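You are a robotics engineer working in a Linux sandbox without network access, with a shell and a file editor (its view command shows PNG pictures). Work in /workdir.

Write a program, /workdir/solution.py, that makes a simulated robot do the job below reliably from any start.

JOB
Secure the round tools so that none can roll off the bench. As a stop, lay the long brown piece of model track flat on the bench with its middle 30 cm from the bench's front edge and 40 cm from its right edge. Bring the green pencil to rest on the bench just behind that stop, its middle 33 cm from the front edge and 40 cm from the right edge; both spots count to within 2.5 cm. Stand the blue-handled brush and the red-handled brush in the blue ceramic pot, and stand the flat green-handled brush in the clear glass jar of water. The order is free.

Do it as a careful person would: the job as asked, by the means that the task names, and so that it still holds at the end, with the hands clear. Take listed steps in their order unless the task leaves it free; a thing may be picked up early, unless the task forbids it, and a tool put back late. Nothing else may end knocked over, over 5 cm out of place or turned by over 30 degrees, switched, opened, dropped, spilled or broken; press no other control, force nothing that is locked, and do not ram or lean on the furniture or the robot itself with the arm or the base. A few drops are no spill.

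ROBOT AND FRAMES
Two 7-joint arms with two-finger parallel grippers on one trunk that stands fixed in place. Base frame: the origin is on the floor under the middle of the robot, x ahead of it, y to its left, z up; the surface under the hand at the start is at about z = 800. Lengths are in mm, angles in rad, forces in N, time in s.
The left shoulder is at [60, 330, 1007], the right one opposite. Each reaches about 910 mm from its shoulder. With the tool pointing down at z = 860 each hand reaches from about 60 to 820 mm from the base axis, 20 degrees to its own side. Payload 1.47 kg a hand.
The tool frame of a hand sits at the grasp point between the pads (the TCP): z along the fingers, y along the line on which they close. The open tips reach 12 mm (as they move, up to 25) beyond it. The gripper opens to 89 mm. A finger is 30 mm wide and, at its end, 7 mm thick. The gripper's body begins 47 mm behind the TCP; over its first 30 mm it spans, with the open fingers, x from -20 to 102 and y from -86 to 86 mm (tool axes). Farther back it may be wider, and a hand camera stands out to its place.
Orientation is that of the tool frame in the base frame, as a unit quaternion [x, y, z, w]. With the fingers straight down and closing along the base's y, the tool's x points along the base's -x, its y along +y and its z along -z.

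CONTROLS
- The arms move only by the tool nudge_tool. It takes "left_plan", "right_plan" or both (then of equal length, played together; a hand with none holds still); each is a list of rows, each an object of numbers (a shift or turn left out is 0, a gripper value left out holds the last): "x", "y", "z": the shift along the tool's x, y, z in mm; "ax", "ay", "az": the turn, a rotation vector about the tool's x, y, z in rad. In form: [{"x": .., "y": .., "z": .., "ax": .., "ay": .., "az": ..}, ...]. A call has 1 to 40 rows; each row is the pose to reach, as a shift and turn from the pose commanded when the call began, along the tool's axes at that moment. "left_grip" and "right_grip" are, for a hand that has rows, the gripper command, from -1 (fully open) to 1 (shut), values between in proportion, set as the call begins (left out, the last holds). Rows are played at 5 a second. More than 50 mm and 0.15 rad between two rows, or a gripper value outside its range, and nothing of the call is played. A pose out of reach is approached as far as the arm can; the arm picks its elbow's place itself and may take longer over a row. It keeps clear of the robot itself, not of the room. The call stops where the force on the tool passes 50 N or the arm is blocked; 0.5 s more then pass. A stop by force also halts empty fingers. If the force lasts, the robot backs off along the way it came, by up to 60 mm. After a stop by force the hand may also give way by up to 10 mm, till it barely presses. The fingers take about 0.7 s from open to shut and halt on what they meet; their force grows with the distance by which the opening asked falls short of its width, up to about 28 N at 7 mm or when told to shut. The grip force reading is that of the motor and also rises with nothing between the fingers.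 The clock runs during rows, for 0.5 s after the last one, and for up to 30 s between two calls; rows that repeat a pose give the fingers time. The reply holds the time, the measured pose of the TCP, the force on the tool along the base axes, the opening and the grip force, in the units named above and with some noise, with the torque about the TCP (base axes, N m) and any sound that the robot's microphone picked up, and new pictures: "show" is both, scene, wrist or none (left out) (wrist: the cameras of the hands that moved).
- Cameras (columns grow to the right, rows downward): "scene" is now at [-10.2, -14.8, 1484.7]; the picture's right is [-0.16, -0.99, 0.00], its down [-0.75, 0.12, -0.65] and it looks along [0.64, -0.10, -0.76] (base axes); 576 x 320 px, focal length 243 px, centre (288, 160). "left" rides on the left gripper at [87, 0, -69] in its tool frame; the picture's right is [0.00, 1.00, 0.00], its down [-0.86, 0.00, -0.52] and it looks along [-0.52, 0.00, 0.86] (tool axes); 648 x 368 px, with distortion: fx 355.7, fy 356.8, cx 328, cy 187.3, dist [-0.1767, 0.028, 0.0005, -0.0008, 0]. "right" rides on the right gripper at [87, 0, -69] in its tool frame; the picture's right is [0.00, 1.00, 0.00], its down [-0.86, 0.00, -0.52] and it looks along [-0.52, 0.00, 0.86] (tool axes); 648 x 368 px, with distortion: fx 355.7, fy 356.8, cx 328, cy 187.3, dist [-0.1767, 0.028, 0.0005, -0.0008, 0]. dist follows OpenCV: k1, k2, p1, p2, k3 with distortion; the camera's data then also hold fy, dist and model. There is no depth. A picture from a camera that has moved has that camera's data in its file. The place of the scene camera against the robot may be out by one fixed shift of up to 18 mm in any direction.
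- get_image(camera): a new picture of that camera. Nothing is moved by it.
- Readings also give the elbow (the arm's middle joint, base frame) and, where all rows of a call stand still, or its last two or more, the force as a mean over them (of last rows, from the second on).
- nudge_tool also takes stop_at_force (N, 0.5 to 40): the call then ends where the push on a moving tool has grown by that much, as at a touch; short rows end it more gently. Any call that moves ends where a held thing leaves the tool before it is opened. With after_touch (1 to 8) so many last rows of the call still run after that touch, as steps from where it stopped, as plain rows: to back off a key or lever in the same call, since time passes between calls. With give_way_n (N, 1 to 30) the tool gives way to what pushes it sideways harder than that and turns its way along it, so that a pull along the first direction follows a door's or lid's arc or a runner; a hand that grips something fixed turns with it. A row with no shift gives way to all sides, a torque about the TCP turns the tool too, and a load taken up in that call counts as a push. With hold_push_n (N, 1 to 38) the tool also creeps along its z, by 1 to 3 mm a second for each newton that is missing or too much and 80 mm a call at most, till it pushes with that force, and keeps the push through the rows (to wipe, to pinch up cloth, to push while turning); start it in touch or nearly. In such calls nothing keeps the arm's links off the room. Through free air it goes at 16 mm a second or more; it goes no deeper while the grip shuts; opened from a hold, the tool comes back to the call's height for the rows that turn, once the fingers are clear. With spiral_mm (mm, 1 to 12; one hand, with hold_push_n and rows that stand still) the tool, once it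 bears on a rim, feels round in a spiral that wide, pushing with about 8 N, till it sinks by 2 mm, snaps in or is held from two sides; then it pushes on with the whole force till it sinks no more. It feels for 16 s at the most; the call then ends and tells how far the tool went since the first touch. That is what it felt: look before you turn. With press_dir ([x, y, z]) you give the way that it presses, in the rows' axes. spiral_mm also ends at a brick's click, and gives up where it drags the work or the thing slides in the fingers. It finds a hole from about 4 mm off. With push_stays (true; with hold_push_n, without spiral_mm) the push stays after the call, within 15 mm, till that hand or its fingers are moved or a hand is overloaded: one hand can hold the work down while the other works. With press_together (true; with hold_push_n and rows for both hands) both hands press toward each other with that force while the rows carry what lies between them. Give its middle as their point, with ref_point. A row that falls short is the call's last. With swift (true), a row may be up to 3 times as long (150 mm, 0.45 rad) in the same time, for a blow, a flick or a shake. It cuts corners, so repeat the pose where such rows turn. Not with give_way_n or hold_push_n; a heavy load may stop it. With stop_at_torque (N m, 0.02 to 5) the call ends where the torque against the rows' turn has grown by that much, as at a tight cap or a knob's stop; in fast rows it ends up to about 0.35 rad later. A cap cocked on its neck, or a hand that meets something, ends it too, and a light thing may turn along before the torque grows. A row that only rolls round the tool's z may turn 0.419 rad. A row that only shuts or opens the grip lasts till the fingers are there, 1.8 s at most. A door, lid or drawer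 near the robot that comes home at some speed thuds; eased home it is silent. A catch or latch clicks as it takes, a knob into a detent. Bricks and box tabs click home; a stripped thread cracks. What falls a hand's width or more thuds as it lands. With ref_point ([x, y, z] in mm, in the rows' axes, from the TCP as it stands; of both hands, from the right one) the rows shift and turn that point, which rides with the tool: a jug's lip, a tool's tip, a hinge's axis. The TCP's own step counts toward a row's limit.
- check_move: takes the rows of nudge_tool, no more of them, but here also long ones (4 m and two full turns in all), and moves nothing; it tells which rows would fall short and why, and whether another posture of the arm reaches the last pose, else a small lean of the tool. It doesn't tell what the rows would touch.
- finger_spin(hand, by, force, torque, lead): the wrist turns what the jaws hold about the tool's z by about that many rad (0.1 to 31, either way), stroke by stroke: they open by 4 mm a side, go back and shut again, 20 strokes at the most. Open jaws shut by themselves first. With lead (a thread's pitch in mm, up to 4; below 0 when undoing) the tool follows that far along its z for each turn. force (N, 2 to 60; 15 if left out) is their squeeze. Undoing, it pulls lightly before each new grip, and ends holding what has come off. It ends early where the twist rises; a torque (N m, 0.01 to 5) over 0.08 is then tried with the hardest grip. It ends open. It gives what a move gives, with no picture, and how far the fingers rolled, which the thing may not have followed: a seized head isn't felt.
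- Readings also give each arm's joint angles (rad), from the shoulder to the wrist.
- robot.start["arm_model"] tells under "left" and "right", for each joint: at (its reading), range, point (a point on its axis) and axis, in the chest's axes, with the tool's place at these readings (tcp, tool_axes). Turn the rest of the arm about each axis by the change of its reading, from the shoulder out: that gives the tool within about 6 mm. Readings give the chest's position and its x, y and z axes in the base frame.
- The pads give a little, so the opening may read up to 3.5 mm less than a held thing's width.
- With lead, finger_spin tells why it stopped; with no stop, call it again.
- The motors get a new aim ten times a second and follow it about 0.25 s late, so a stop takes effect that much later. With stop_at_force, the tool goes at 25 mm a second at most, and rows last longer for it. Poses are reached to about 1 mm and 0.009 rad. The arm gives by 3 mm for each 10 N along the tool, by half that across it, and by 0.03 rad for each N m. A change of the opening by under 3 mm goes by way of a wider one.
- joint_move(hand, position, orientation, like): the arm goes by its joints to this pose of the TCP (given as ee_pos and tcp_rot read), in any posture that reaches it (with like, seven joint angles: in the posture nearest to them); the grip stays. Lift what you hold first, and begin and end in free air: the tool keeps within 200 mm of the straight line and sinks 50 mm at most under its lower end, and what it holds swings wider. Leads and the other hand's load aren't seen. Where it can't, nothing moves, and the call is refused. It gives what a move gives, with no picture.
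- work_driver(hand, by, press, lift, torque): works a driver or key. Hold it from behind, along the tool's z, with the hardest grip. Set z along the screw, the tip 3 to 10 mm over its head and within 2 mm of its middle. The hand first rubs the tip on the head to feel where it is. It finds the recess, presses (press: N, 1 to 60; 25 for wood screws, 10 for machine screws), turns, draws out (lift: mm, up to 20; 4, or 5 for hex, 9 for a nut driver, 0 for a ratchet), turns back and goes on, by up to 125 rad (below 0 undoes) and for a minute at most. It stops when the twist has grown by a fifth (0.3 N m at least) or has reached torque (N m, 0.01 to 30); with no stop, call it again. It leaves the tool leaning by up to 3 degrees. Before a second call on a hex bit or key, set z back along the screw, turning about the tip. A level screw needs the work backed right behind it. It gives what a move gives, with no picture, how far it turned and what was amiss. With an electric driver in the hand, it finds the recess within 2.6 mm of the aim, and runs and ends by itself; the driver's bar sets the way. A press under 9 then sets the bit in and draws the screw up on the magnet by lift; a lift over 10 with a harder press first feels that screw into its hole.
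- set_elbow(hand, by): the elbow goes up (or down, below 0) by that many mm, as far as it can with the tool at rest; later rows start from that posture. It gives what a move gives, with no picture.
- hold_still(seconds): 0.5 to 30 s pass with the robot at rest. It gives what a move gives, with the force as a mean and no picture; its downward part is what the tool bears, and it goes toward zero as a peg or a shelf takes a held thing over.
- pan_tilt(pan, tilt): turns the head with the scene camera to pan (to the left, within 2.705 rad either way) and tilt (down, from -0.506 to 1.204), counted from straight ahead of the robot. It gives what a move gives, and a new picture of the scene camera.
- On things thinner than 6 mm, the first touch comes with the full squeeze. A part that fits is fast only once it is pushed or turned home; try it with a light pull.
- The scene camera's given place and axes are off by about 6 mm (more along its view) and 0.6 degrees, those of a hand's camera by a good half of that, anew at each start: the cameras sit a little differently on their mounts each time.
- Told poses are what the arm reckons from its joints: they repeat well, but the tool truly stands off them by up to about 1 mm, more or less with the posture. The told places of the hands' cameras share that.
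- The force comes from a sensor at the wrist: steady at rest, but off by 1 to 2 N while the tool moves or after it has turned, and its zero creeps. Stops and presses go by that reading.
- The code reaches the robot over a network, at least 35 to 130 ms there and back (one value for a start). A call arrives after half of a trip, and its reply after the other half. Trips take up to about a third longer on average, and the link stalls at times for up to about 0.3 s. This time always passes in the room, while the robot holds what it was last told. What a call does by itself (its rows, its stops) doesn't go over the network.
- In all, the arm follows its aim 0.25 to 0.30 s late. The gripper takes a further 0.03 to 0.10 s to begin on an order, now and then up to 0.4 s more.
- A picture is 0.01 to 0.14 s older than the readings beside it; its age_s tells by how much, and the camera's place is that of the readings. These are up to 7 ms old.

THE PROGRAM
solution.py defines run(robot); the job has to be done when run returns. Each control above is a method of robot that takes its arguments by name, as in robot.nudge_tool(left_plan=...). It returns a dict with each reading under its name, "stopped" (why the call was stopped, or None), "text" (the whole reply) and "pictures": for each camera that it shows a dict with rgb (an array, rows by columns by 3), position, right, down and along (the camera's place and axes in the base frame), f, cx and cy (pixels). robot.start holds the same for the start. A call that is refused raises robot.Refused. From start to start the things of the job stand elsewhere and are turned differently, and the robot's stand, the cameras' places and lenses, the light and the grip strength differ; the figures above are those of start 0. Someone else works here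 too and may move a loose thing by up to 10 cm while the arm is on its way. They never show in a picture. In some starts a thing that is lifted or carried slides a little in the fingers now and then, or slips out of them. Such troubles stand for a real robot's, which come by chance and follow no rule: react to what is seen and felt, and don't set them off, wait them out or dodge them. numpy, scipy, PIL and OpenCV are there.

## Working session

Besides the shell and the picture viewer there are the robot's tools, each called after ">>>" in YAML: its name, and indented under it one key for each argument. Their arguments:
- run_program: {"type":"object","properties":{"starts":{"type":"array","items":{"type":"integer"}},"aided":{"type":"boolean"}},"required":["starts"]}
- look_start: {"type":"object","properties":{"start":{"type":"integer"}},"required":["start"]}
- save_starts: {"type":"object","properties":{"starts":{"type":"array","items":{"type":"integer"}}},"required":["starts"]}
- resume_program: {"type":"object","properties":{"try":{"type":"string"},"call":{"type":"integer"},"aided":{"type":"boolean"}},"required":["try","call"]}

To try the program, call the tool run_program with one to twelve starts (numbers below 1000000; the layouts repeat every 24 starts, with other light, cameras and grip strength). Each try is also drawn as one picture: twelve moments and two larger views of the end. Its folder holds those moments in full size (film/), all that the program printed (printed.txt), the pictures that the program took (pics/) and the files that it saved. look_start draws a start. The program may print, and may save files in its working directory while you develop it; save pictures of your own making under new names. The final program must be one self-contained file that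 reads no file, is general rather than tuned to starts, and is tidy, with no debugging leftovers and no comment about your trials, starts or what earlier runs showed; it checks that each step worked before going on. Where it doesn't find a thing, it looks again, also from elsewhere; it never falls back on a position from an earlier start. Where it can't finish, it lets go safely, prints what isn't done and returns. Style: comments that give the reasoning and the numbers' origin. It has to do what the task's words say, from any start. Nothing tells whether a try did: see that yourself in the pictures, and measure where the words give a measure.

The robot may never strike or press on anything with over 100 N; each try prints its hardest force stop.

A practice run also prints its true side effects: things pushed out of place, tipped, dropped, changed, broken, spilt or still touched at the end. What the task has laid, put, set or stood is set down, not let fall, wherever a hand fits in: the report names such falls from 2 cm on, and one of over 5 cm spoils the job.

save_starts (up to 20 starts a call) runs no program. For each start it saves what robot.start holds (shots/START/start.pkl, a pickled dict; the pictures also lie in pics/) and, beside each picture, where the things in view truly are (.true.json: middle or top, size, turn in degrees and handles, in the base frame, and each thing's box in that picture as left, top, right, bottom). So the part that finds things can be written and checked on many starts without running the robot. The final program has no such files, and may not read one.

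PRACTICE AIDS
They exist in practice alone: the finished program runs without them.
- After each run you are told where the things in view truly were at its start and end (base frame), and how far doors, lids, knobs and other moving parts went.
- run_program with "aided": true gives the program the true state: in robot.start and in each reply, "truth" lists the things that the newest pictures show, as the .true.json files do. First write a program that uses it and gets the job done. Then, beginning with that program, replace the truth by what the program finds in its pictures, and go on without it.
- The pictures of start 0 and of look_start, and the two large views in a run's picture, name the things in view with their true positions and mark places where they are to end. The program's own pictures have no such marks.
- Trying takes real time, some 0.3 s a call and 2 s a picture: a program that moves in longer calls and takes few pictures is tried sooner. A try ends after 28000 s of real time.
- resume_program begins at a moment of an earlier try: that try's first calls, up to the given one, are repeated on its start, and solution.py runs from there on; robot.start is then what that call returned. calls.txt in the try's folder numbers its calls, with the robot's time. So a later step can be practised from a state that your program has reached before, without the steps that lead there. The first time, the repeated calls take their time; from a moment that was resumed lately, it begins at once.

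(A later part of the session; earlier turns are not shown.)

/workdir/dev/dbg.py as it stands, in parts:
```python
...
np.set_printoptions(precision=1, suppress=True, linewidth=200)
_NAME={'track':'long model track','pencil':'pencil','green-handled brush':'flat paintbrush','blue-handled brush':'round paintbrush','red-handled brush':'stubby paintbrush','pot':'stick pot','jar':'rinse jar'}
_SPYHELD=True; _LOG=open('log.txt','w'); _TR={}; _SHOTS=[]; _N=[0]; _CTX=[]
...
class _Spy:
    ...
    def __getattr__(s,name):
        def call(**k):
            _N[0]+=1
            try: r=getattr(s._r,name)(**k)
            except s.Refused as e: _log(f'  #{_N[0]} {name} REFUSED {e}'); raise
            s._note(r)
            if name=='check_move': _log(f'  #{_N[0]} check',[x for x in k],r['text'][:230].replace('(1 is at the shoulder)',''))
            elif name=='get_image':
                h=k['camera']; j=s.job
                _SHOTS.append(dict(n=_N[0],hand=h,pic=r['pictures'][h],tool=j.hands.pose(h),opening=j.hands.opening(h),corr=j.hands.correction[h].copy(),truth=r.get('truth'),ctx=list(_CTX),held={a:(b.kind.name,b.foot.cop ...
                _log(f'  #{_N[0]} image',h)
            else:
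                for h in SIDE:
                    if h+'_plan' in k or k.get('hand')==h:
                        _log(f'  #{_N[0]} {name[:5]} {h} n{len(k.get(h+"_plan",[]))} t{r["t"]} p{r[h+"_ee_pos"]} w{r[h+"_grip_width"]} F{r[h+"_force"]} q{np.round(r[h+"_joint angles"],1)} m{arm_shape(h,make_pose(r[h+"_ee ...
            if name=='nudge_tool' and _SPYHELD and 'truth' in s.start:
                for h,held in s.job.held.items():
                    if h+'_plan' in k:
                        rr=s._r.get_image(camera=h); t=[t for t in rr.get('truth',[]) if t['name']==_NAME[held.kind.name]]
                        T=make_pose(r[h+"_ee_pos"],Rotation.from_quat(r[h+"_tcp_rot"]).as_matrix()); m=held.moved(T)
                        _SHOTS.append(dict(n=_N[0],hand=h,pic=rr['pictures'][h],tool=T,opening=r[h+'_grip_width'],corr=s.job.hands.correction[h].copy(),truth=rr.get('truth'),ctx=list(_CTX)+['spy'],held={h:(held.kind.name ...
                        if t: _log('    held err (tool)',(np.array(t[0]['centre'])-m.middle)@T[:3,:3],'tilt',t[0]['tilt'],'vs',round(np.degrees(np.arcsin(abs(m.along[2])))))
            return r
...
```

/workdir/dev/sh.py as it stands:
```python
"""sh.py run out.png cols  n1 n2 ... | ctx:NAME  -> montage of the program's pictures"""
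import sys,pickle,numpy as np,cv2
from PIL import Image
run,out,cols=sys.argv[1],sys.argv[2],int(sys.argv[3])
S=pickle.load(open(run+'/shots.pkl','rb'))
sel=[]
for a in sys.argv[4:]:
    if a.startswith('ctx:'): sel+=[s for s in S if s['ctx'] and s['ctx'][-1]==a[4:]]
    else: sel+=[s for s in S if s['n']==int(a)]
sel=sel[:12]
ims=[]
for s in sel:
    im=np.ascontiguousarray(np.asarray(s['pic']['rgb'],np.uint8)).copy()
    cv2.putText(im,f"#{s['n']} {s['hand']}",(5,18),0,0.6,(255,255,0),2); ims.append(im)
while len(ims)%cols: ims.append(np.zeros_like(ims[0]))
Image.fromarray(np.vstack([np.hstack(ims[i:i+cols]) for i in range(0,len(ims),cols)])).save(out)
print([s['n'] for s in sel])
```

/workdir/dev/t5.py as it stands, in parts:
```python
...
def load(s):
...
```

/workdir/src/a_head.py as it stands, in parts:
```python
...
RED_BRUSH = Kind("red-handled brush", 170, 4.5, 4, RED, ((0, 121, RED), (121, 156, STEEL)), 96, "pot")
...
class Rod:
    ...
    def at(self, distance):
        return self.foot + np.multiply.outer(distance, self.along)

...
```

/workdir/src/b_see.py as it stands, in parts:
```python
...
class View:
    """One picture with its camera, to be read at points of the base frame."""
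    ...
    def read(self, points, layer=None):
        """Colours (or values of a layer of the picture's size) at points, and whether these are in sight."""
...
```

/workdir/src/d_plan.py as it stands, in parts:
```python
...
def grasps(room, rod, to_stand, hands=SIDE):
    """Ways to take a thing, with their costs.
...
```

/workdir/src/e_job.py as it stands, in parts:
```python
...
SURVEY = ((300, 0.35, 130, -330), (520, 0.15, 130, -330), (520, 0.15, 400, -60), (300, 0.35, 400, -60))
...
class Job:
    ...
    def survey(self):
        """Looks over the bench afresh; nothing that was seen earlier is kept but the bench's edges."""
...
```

View /workdir/runs/008_start0/film.png

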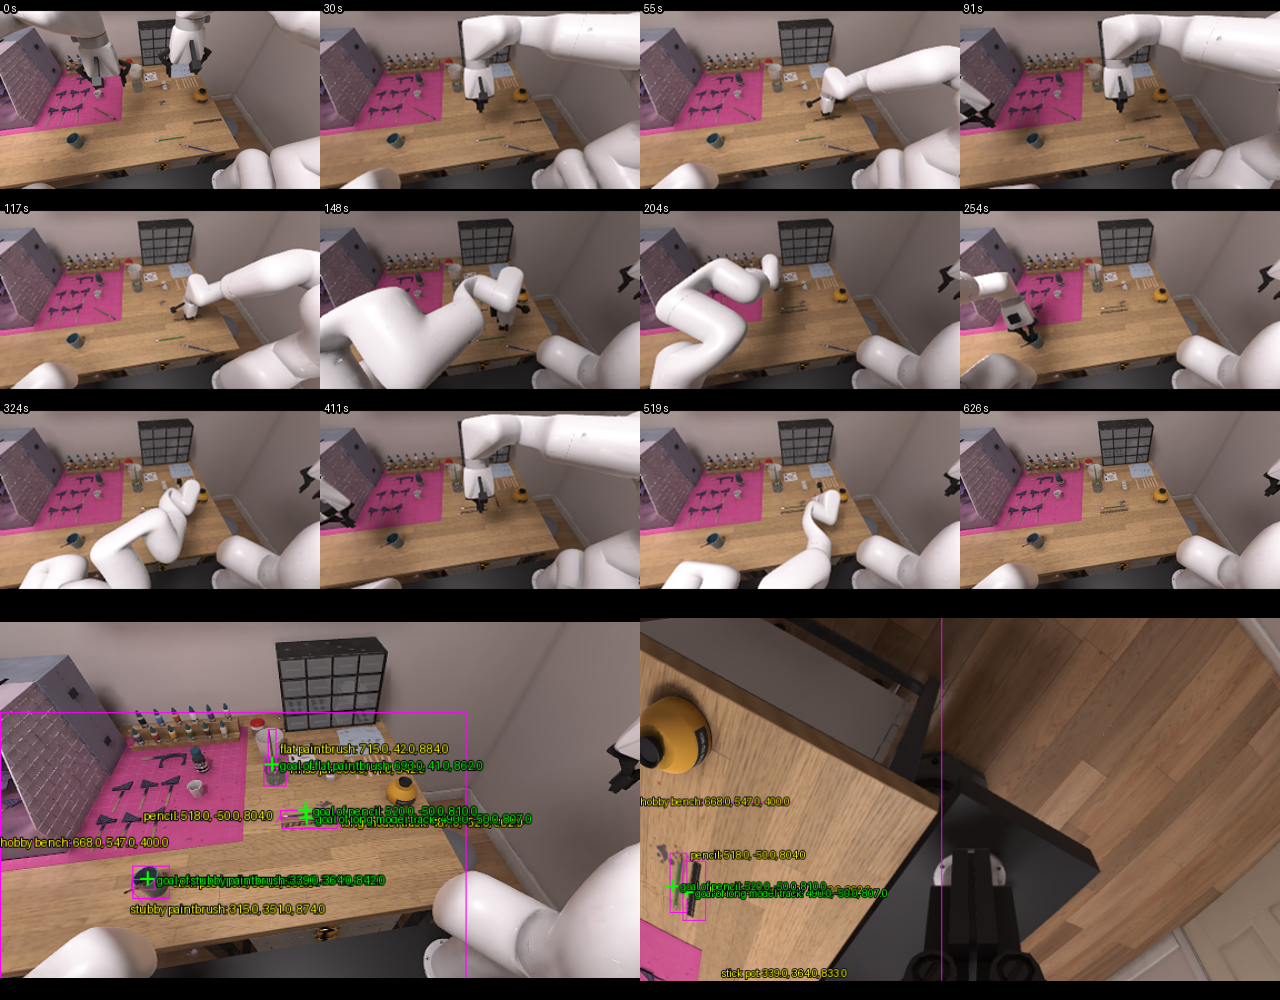

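```bash
cd /workdir && cat > dev/lg.sh <<'E'
#!/bin/sh
# short form of a log: lg.sh run [from] [to]
awk -v a=${2:-0} -v b=${3:-99999} '/^  #[0-9]+ /{n=substr($1,2)+0} n>=a && n<=b' $1/log.txt | grep -v "image\|^> rest\|every row\|= bench" | sed -e 's/ nudge / /; s/ m-\?[0-9.]* ez[0-9]*//; s/stopped in row//; s/(\(left\|right\) hand)//; s/-handled brush//' | cut -c1-${W:-190}
E
chmod +x dev/lg.sh; grep -n "^!\|held err\|^> handle\|^> survey" runs/008_start0/log.txt | cut -c1-120 | awk -F: '{$1=""; print}' | tr -s ' ' | paste -sd'|' | sed 's/held err (tool)//g' | cut -c1-6000
```

```text
 > survey | > handle track |  [-5.4 0.1 0.1] tilt 0 vs 0|  [-25.6 -12.5 27. ] tilt 0 vs 0| ! SETBACK in carry the right hand did not get there stopped in row 8 (right hand) the held thing left the tool; the| ! SETBACK in lay the right hand did not get there stopped in row 8 (right hand) the held thing left the tool; the c| ! SETBACK in handle the right hand did not get there stopped in row 8 (right hand) the held thing left the tool; th| > survey | > handle track |  [-4.8 0.2 -0.1] tilt 0 vs 0|  [-4.6 -0.2 0.7] tilt 1 vs 0|  [-4.4 0.1 0.3] tilt 0 vs 0|  [-4.6 0.3 0. ] tilt 0 vs 0| > handle pencil |  [ 2.2 -0.4 -0.2] tilt 8 vs 0|  [ 1.4 -1.5 -0.8] tilt 9 vs 0|  [ 2.3 -0.6 -1.2] tilt 9 vs 0|  [ 2.2 -1.3 -0.7] tilt 9 vs 0| > handle green-handled brush |  [-2.1 0.1 -1.8] tilt 1 vs 0|  [-1.7 0.9 -1.5] tilt 36 vs 37|  [-2.3 -0. -1.2] tilt 67 vs 68|  [-3.6 0.3 -1.7] tilt 67 vs 68|  [-2.6 0.9 -1.2] tilt 67 vs 68| > handle blue-handled brush |  [ 0.4 -0.9 0.3] tilt 1 vs 0|  [-0.1 -0.4 -0.4] tilt 47 vs 45|  [-0.2 -0.5 -1.5] tilt 69 vs 68|  [ 0.4 -1.1 -0.3] tilt 69 vs 68|  [-0.3 -0.2 0.1] tilt 69 vs 68| > handle red-handled brush |  [3. 1.1 7. ] tilt 7 vs 10|  [3.4 0.3 7.4] tilt 3 vs 0|  [3.4 0.5 7.4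] tilt 3 vs 0|  [ 3.7 -0.3 6. ] tilt 2 vs 0| > handle red-handled brush | ! SETBACK in take the fingers shut on the wrong width| ! SETBACK in handle the fingers shut on the wrong width| > survey | > handle green-handled brush | ! SETBACK in handle no grasp can be reached| > survey | > handle green-handled brush | ! SETBACK in handle no grasp can be reached| > survey | > handle green-handled brush | ! SETBACK in handle no grasp can be reached| > survey | > handle green-handled brush | ! SETBACK in handle no grasp can be reached| > survey | > handle green-handled brush | ! SETBACK in handle no grasp can be reached| > survey | > handle green-handled brush | ! SETBACK in handle no grasp can be reached| > survey | > handle green-handled brush | ! SETBACK in handle no grasp can be reached| > survey | > handle red-handled brush |  [2.1 1. 0.8] tilt 1 vs 0|  [ 0.9 -0. 1.1] tilt 47 vs 46|  [ 0.9 -0.8 1.3] tilt 77 vs 76|  [ 0.8 -0.3 0.7] tilt 78 vs 76|  [ 1.7 -0.7 1. ] tilt 77 vs 76| > survey 
```

```bash
cd /workdir && dev/lg.sh runs/008_start0 12 34 | grep -v "^= [pgbrj]"; echo ......; grep -n "^> handle red" runs/008_start0/log.txt; awk '/^> handle red/{c++} c>=1' runs/008_start0/log.txt | grep -v "image\|^> rest\|every row\|= bench" | sed -e 's/ nudge / /; s/ m-\?[0-9.]* ez[0-9]*//; s/stopped in row//; s/(\(left\|right\) hand)//; s/-handled brush//' | cut -c1-170 | head -90
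```

```text
= track mid[ 363.7 -347.4  802. ] yaw91 pitch0 s0.95 ERR[-3.3  1.6  0. ] true yaw-90.0 tilt0 
< survey cpu 7.6
> handle track 
> choose track {'direct': True}
  #13 left n2 t23.3 p[299.2, 400.9, 1079.7] w0.0 F[-0.2, -0.1, 0.3] q[ 0.4 -0.6 -0.6  2.2 -0.1  1.8 -2.4] 
  #14 left n30 t29.9 p[250.5, 610.6, 1129.9] w0.0 F[-0.5, 0.0, -0.2] q[-0.6 -0.5 -0.3  2.  -0.1  1.6  0.2] 
  #15 joint left n0 t31.0 p[249.7, 610.0, 1130.4] w0.0 F[-0.5, -0.2, 0.2] q[-0.8 -0.4 -0.1  2.  -0.1  1.6  0.1] 
  #16 check ['right_plan'] right hand would fall short: row 14, 15, 16, 17, 18, 19, 20, 21, 22, 23 (row 14: joint 2, 7 at its end ; short by 4.0 mm and 1.117 rad; another posture of the arm 
  #18 check ['right_plan'] right hand would fall short: row 18, 19, 20, 21, 22, 23, 24, 25, 26, 27, 28 (row 18: joint 2, 7 at its end ; short by 8.0 mm and 1.78 rad; another posture of the a
= chose Grasp(hand='right', facing=-1, tilt=0, at=87, opening=40)
> take Grasp(hand='right', facing=-1, tilt=0, at=87, opening=40) track 
> look_closely Grasp(hand='right', facing=-1, tilt=0, at=87, opening=40) track 
  #20 right n16 t35.9 p[292.0, -305.9, 948.2] w40.0 F[-1.9, -1.8, -0.6] q[ 0.7 -1.  -0.5  2.8 -0.4  1.3 -1.1] 
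  #22 right n4 t38.5 p[362.0, -303.6, 948.0] w40.0 F[-2.2, -1.5, -0.2] q[ 0.8 -0.7 -0.6  2.6 -0.4  1.2 -1.1] 
= track mid[ 363.5 -344.3  802. ] yaw90 pitch0 s0.97 ERR[-3.5  4.7  0. ] true yaw-90.0 tilt0
  #24 right n2 t39.9 p[364.0, -344.4, 911.8] w40.0 F[-2.0, -1.5, -0.2] q[ 0.7 -0.7 -0.7  2.7 -0.5  1.1 -1.2] 
  #25 right n12 t42.9 p[363.1, -344.2, 851.9] w40.0 F[-0.3, 0.1, 0.1] q[ 0.7 -0.5 -0.8  2.8 -0.5  0.8 -1.2] 
  #27 right n7 t45.1 p[367.6, -344.8, 831.4] w40.0 F[0.3, 0.4, 0.0] q[ 0.8 -0.4 -0.9  2.8 -0.5  0.7 -1.2] 
  #28 right n9 t47.2 p[367.7, -344.3, 824.2] w40.0 F[-0.4, 0.0, 0.9] q[ 0.8 -0.4 -0.9  2.8 -0.5  0.7 -1.3]  8 : TOUCH
  #29 right n5 t49.3 p[368.4, -344.4, 825.6] w15.8 F[-0.6, -0.1, 3.8] q[ 0.8 -0.4 -0.9  2.8 -0.5  0.7 -1.2] 
  #30 right n4 t50.7 p[367.8, -344.8, 851.7] w15.8 F[0.1, 0.1, -0.1] q[ 0.7 -0.5 -0.8  2.7 -0.5  0.8 -1.2] 
    held err (tool) [-5.4  0.1  0.1] tilt 0 vs 0
= held [-87.    0.   23.1] [100.    0.    0.6] track mid[ 367.8 -344.6  828.1] yaw90 pitch0 s0.97 ERR[-0.2  5.4  0.1] true yaw-90.0 tilt0
> lay right 
> carry right 
  #31 check ['right_plan'] right hand would fall short: row 26, 27, 28, 29, 30 (row 26: joint 7 at its end ; short by 1.0 mm and 0.244 rad; another posture of the arm reaches the last pose)
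  #33 right n12 t53.1 p[417.8, -215.4, 852.5] w0.0 F[-1.1, 0.9, 0.3] q[ 1.  -0.2 -0.7  2.5 -0.2  0.7 -1.1]  8 : the held thing left the tool
    held err (tool) [-25.6 -12.5  27. ] tilt 0 vs 0
! SETBACK in carry the right hand did not get there:  8 : the held thing left the tool; the commanded pose is now the measured one
! SETBACK in lay the right hand did not get there:  8 : the held thing left the tool; the commanded pose is now the measured one
! SETBACK in handle the right hand did not get there:  8 : the held thing left the tool; the commanded pose is now the measured one
> free_hands 
  #34 right n5 t55.0 p[418.3, -218.3, 852.6] w11.9 F[-0.2, -0.1, 0.4] q[ 1.  -0.2 -0.7  2.5 -0.2  0.7 -1.1] 
......
311:> handle red-handled brush 
362:> handle red-handled brush 
651:> handle red-handled brush 
> handle red 
> choose red {'direct': True}
= chose None
> choose red {'direct': False}
  #154 left n2 t262.2 p[487.4, 352.2, 1060.0] w59.8 F[-0.2, 0.1, 0.0] q[-0.7  0.4  0.8  1.4 -0.1  2.   0.4] 
  #155 left n13 t265.4 p[250.4, 609.2, 1131.9] w59.8 F[-0.3, 0.2, 0.2] q[-1.2 -0.5  0.2  2.   0.1  1.6 -0. ] 
  #156 joint left n0 t266.7 p[249.7, 609.8, 1130.3] w59.8 F[-0.2, 0.1, 0.4] q[-0.8 -0.5 -0.1  2.  -0.1  1.6  0.1] 
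= chose Grasp(hand='right', facing=1, tilt=0.3, at=60, opening=33.0)
> take Grasp(hand='right', facing=1, tilt=0.3, at=60, opening=33.0) red 
> look_closely Grasp(hand='right', facing=1, tilt=0.3, at=60, opening=33.0) red 
  #159 right n28 t274.2 p[630.6, -131.8, 955.5] w32.8 F[-0.3, 0.1, -0.8] q[-0.   0.4  0.3  1.5  0.2  1.1 -1.5] 
  #161 right n4 t276.0 p[701.6, -122.9, 955.4] w32.8 F[-0.7, 0.4, -0.6] q[ 0.   0.8  0.3  1.1  0.1  1.3 -1.4] 
= red mid[ 699.6 -108.9  818.4] yaw-90 pitch10 s0.77 ERR[-0.4 -3.9  6.4] true yaw-90.0 tilt7
  #163 right n2 t277.5 p[699.0, -73.6, 920.8] w32.8 F[-0.4, 0.5, -0.6] q[ 0.2  0.8  0.2  1.  -0.   1.3 -1.2] 
  #164 right n13 t281.5 p[700.0, -73.7, 861.4] w32.8 F[0.0, -0.1, -0.7] q[ 0.2  0.9  0.2  1.1 -0.   1.1 -1.2] 
  #166 right n6 t283.5 p[699.9, -73.8, 839.2] w32.8 F[-0.4, -0.3, 0.1] q[ 0.2  0.9  0.2  1.1 -0.   1.1 -1.2] 
  #167 right n4 t284.9 p[699.0, -73.6, 834.3] w32.8 F[0.6, -0.1, -0.4] q[ 0.2  0.9  0.2  1.1 -0.   1.1 -1.2] 
  #168 right n5 t287.0 p[699.0, -73.6, 834.2] w7.2 F[0.5, 0.1, -0.4] q[ 0.2  0.9  0.2  1.1 -0.   1.1 -1.2] 
  #169 right n4 t288.4 p[699.2, -73.8, 862.4] w7.2 F[0.3, -0.1, -0.3] q[ 0.2  0.9  0.2  1.1 -0.   1.2 -1.2] 
    held err (tool) [3.  1.1 7. ] tilt 7 vs 10
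= held [44.4  0.  35.4] [-95.4   0.  -29.8] red mid[ 698.9 -108.9  847.6] yaw-90 pitch10 s0.77 ERR[-0.1 -3.9  7.6] true yaw-90.0 tilt7
> lay right 
> carry right 
  #171 right n16 t292.7 p[557.6, -208.4, 852.6] w7.2 F[-0.9, -1.0, 0.5] q[ 0.4  0.2 -0.2  2.3 -0.2  0.4  0.4] 
    held err (tool) [3.4 0.3 7.4] tilt 3 vs 0
= cost 0.59 final [ 557.4 -207.8  824.6] [ 29.8  -0.  -95.4]
  #172 right n5 t294.4 p[557.6, -207.4, 834.6] w7.2 F[0.1, -0.1, -0.2] q[ 0.4  0.2 -0.1  2.3 -0.1  0.3  0.4] 
    held err (tool) [3.4 0.5 7.4] tilt 3 vs 0
  #173 right n11 t296.4 p[557.7, -207.2, 829.2] w7.2 F[0.5, 0.1, 0.8] q[ 0.4  0.2 -0.1  2.3 -0.1  0.3  0.4]  7 : TOUCH
    held err (tool) [ 3.7 -0.3  6. ] tilt 2 vs 0
> let_go right 
  #174 right n5 t298.4 p[557.8, -207.2, 829.2] w19.1 F[0.0, -0.2, -0.1] q[ 0.4  0.2 -0.2  2.3 -0.2  0.3  0.4] 
  #175 right n3 t299.6 p[557.2, -207.4, 859.1] w19.1 F[-0.3, 0.4, -0.4] q[ 0.4  0.1 -0.1  2.3 -0.1  0.4  0.4] 
  #176 right n5 t301.3 p[523.5, -207.4, 961.2] w33.1 F[0.6, -0.3, 0.0] q[ 0.4 -0.1 -0.1  2.3 -0.2  0.7  0.4] 
= track mid[487.  -49.8 802. ] yaw90 pitch0 s0.96 ERR[0.  2.2 0. ] true yaw-90.0 tilt0 
= pencil mid[518.3 -48.3 804. ] yaw-90 pitch0 s0.85 ERR[0.3 1.7 0. ] true yaw-90.0 tilt0 
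= green mid[709.8  38.9 882.1] yaw2 pitch53 s0.75 ERR[-5.2 -3.1 -1.9] true yaw-179.0 tilt56 STANDING
= blue mid[308.  357.3 878.3] yaw-171 pitch56 s0.74 ERR[-1.  -0.7  1.3] true yaw-170.0 tilt54 STANDING
= red mid[ 527.3 -206.8  804. ] yaw-179 pitch0 s0.94 ERR[-3.7  0.2  0. ] true yaw-179.0 tilt1 
= pot [340.3 364.2 800. ] ERR [1.3 0.2]
= jar [691.   42.2 800. ] ERR [-2.   1.2]
> handle red 
> choose red {'direct': True}
  #178 right n3 t303.0 p[524.1, -207.6, 1059.4] w33.1 F[0.1, 0.3, -0.1] q[ 0.4 -0.2 -0.1  2.1 -0.1  1.   0.4] 
  #179 right n18 t307.4 p[249.8, -610.1, 1130.9] w33.1 F[1.5, 0.8, -0.5] q[-0.1 -0.6 -0.6  2.  -0.3  1.7  0.4] 
  #180 joint right n0 t309.0 p[250.4, -610.3, 1129.6] w33.1 F[1.0, 0.9, -0.1] q[-0.8 -0.4 -0.1  2.  -0.1  1.6  0.1] 
= chose Grasp(hand='left', facing=1, tilt=0.65, at=96, opening=33.0)
> take Grasp(hand='left', facing=1, tilt=0.65, at=96, opening=33.0) red 
> look_closely Grasp(hand='left', facing=1, tilt=0.65, at=96, opening=33.0) red 
  #183 left n28 t315.9 p[471.8, -137.3, 945.0] w32.8 F[0.0, 0.6, 0.2] q[-1.1 -0.9  1.8  1.9  0.5  0.7  0.7] 
  #185 left n4 t317.5 p[473.1, -208.2, 947.0] w32.8 F[-0.2, 0.1, 0.6] q[-1.2 -1.   1.9  1.5  0.5  0.8  0.8] 
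= red mid[ 529.3 -206.6  814.2] yaw-180 pitch7 s0.95 ERR[-1.7  0.4 10.2] true yaw-179.0 tilt1
  #187 left n2 t318.9 p[517.8, -206.7, 924.0] w32.8 F[0.0, 0.3, 0.3] q[-1.5 -1.   2.   1.4  0.6  0.9  0.7] 
  #188 left n12 t322.0 p[517.7, -206.8, 864.6] w32.8 F[-0.1, 0.2, 0.3] q[-1.5 -1.1  2.1  1.4  0.6  0.8  0.7] 
  #190 left n7 t324.1 p[517.6, -207.5, 843.3] w32.8 F[0.2, -0.1, 0.3] q[-1.5 -1.1  2.1  1.4  0.6  0.8  0.7] 
  #191 left n5 t325.8 p[517.8, -208.7, 836.7] w32.8 F[-0.1, 0.0, -0.1] q[-1.5 -1.1  2.1  1.4  0.6  0.7  0.7] 
  #192 left n5 t327.8 p[517.8, -208.7, 836.7] w0.0 F[-0.2, 0.1, 0.0] q[-1.5 -1.1  2.1  1.4  0.6  0.7  0.7] 
! SETBACK in take the fingers shut on the wrong width
! SETBACK in handle the fingers shut on the wrong width
> free_hands 
  #193 left n5 t329.6 p[517.8, -208.8, 836.6] w11.9 F[-0.2, 0.1, 0.1] q[-1.5 -1.1  2.1  1.4  0.6  0.7  0.7] 
  #194 left n5 t331.3 p[518.2, -208.9, 907.0] w11.9 F[0.0, 0.1, 0.0] q[-1.5 -1.   2.   1.4  0.6  0.9  0.7] 
  #195 left n4 t332.9 p[518.5, -207.9, 1059.4] w11.9 F[-0.1, -0.1, 0.0] q[-1.5 -0.9  1.9  1.1  0.5  1.2  0.7] 
  #196 left n30 t339.7 p[248.9, 609.4, 1130.2] w11.9 F[-0.1, -0.3, -0.3] q[-0.8 -0.5 -0.1  2.  -0.1  1.6  0.1] 
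  #197 joint left n0 t340.5 p[250.2, 610.3, 1130.2] w11.9 F[0.0, 0.1, -0.2] q[-0.8 -0.4 -0.1  2.  -0.1  1.6  0.1] 
> survey 
  #198 left n36 t348.8 p[299.5, 129.4, 1080.5] w0.0 F[0.3, 0.2, -0.4] q[ 0.6 -0.3 -0.   2.   0.2  1.7 -2.6] 
  #198 right n36 t348.8 p[299.3, -330.1, 1080.0] w0.0 F[2.3, 1.9, -0.9] q[ 0.3 -0.6 -0.3  2.2  0.   1.8 -2.6] 
  #201 left n9 t351.6 p[520.0, 130.3, 1078.3] w0.0 F[0.3, 0.0, -0.4] q[ 0.4  0.2 -0.1  1.4  0.1  1.6 -2.6] 
  #201 right n9 t351.6 p[521.1, -328.9, 1080.4] w0.0 F[2.8, 2.4, -0.3] q[ 0.3  0.1 -0.3  1.6  0.1  1.6 -2.6] 
  #204 left n10 t354.4 p[519.8, 400.0, 1080.3] w0.0 F[0.3, 0.0, -0.2] q[ 0.1  0.1 -0.3  1.6  0.1  1.6 -2.7] 
  #204 right n10 t354.4 p[519.4, -60.1, 1080.1] w0.0 F[3.9, 3.0, -0.2] q[ 0.5  0.3 -0.1  1.3  0.1  1.7 -2.6] 
  #207 left n9 t357.0 p[300.0, 398.6, 1080.2] w0.0 F[0.2, -0.1, -0.5] q[ 0.  -0.5 -0.3  2.2  0.   1.8 -2.5] 
  #207 right n9 t357.0 p[298.9, -60.7, 1079.9] w0.0 F[3.3, 2.7, -1.2] q[ 0.6 -0.2  0.1  1.9  0.2  1.7 -2.5] 
= track mid[482.5 -51.3 802. ] yaw89 pitch0 s0.98 ERR[-4.5  0.7  0. ] true yaw-90.0 tilt0 
= pencil mid[513.  -51.5 804. ] yaw-90 pitch0 s0.97 ERR[-5.  -1.5  0. ] true yaw-90.0 tilt0 
= green mid[786.6  16.7 806. ] yaw170 pitch0 s0.55 ERR[ 71.6 -25.3 -78. ] true yaw-179.0 tilt56 
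= blue mid[314.3 356.8 877.4] yaw-174 pitch55 s0.48 ERR[ 5.3 -1.2  0.4] true yaw-170.0 tilt54 STANDING
= red mid[ 528.1 -206.6  804. ] yaw-179 pitch0 s0.91 ERR[-2.9  0.4  0. ] true yaw-179.0 tilt1 
= pot [338.3 362.6 800. ] ERR [-0.7 -1.4]
= jar [692.9  40.4 800. ] ERR [-0.1 -0.6]
< survey cpu 6.4
> handle green 
> choose green {'direct': True}
= chose None
> choose green {'direct': False}
= chose None
! SETBACK in handle no grasp can be reached
> free_hands 
> survey 
```

```bash
cd /workdir && cat > dev/off.py <<'E'
"""offline helpers: load the program without dbg, rebuild a Job from a run's first survey"""
import pickle,numpy as np,cv2,types,sys
from PIL import Image
np.set_printoptions(precision=2,suppress=True,linewidth=200)
src=''.join(open(f'/workdir/src/{n}.py').read() for n in ('a_head','b_see','c_move','d_plan','e_job'))
M=types.ModuleType('M'); sys.modules['M']=M; exec(compile(src,'solution_src','exec'),M.__dict__)
globals().update({k:v for k,v in M.__dict__.items() if not k.startswith('__')})
NAME={'track':'long model track','pencil':'pencil','green-handled brush':'flat paintbrush','blue-handled brush':'round paintbrush','red-handled brush':'stubby paintbrush','pot':'stick pot','jar':'rinse jar'}
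def shots(run): return pickle.load(open(f'/workdir/runs/{run}/shots.pkl','rb'))
def view(s): return View(s['pic'],s['tool'],s['opening'],s['corr'])
def truth(s,name):
    return next((t for t in s['truth'] or [] if t['name']==NAME[name]),None)
def job_from(run):
    S=shots(run); corr={s['hand']:s['corr'] for s in S[8:][::-1]}
    first=[s for s in S if s['ctx'][:1]==['survey']][:8]
    views=[View(s['pic'],s['tool'],0,corr.get(s['hand'],np.zeros(3))) for s in first]
    class R: start={}
    j=Job(R); j.tour=lambda stops: views if stops is SURVEY else []
    j.survey(); return j,views,S
def relief_png(j,out,scale=6):
    h=j.relief.height; im=cv2.applyColorMap((np.sqrt(h/330)*255).astype(np.uint8),cv2.COLORMAP_JET)[...,::-1]; im=np.where(h[...,None]>0,im,0).astype(np.uint8)
    im=np.ascontiguousarray(np.kron(im[::-1,::-1],np.ones((scale,scale,1),np.uint8)))
    def px(p): return (int((h.shape[1]-.5-(p[1]+620)/8)*scale),int((h.shape[0]-.5-(p[0]-100)/8)*scale))
    for r in j.rods.values(): cv2.line(im,px(r.foot),px(r.at(r.kind.length)),(255,255,255),2); cv2.circle(im,px(r.foot),4,(255,0,255),-1)
    for c in j.vessels.values(): cv2.circle(im,px(c),4*scale,(255,255,255),1)
    for i in range(0,h.shape[0],5):
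        for k in range(0,h.shape[1],5):
            if 25<h[i,k]<330: cv2.putText(im,f'{h[i,k]:.0f}',tuple(np.array(px(j.relief.ground[i,k]))-[10,-4]),0,0.33,(255,255,255),1)
    Image.fromarray(im).save(out)
E
cat > /tmp/t.py <<'E'
import sys; sys.path.insert(0,'/workdir/dev')
from off import *
j,views,S=job_from('008_start0'); relief_png(j,'/tmp/a.png')
room=j.room(RED_BRUSH)
for c,g in grasps(room,j.rods[RED_BRUSH],True): print(c,g)
E
python3 /tmp/t.py; python3 dev/sh.py runs/008_start0 /tmp/b.png 2 5 6 8 9 160 162
```

```text
[5, 6, 8, 9, 160, 162]
```

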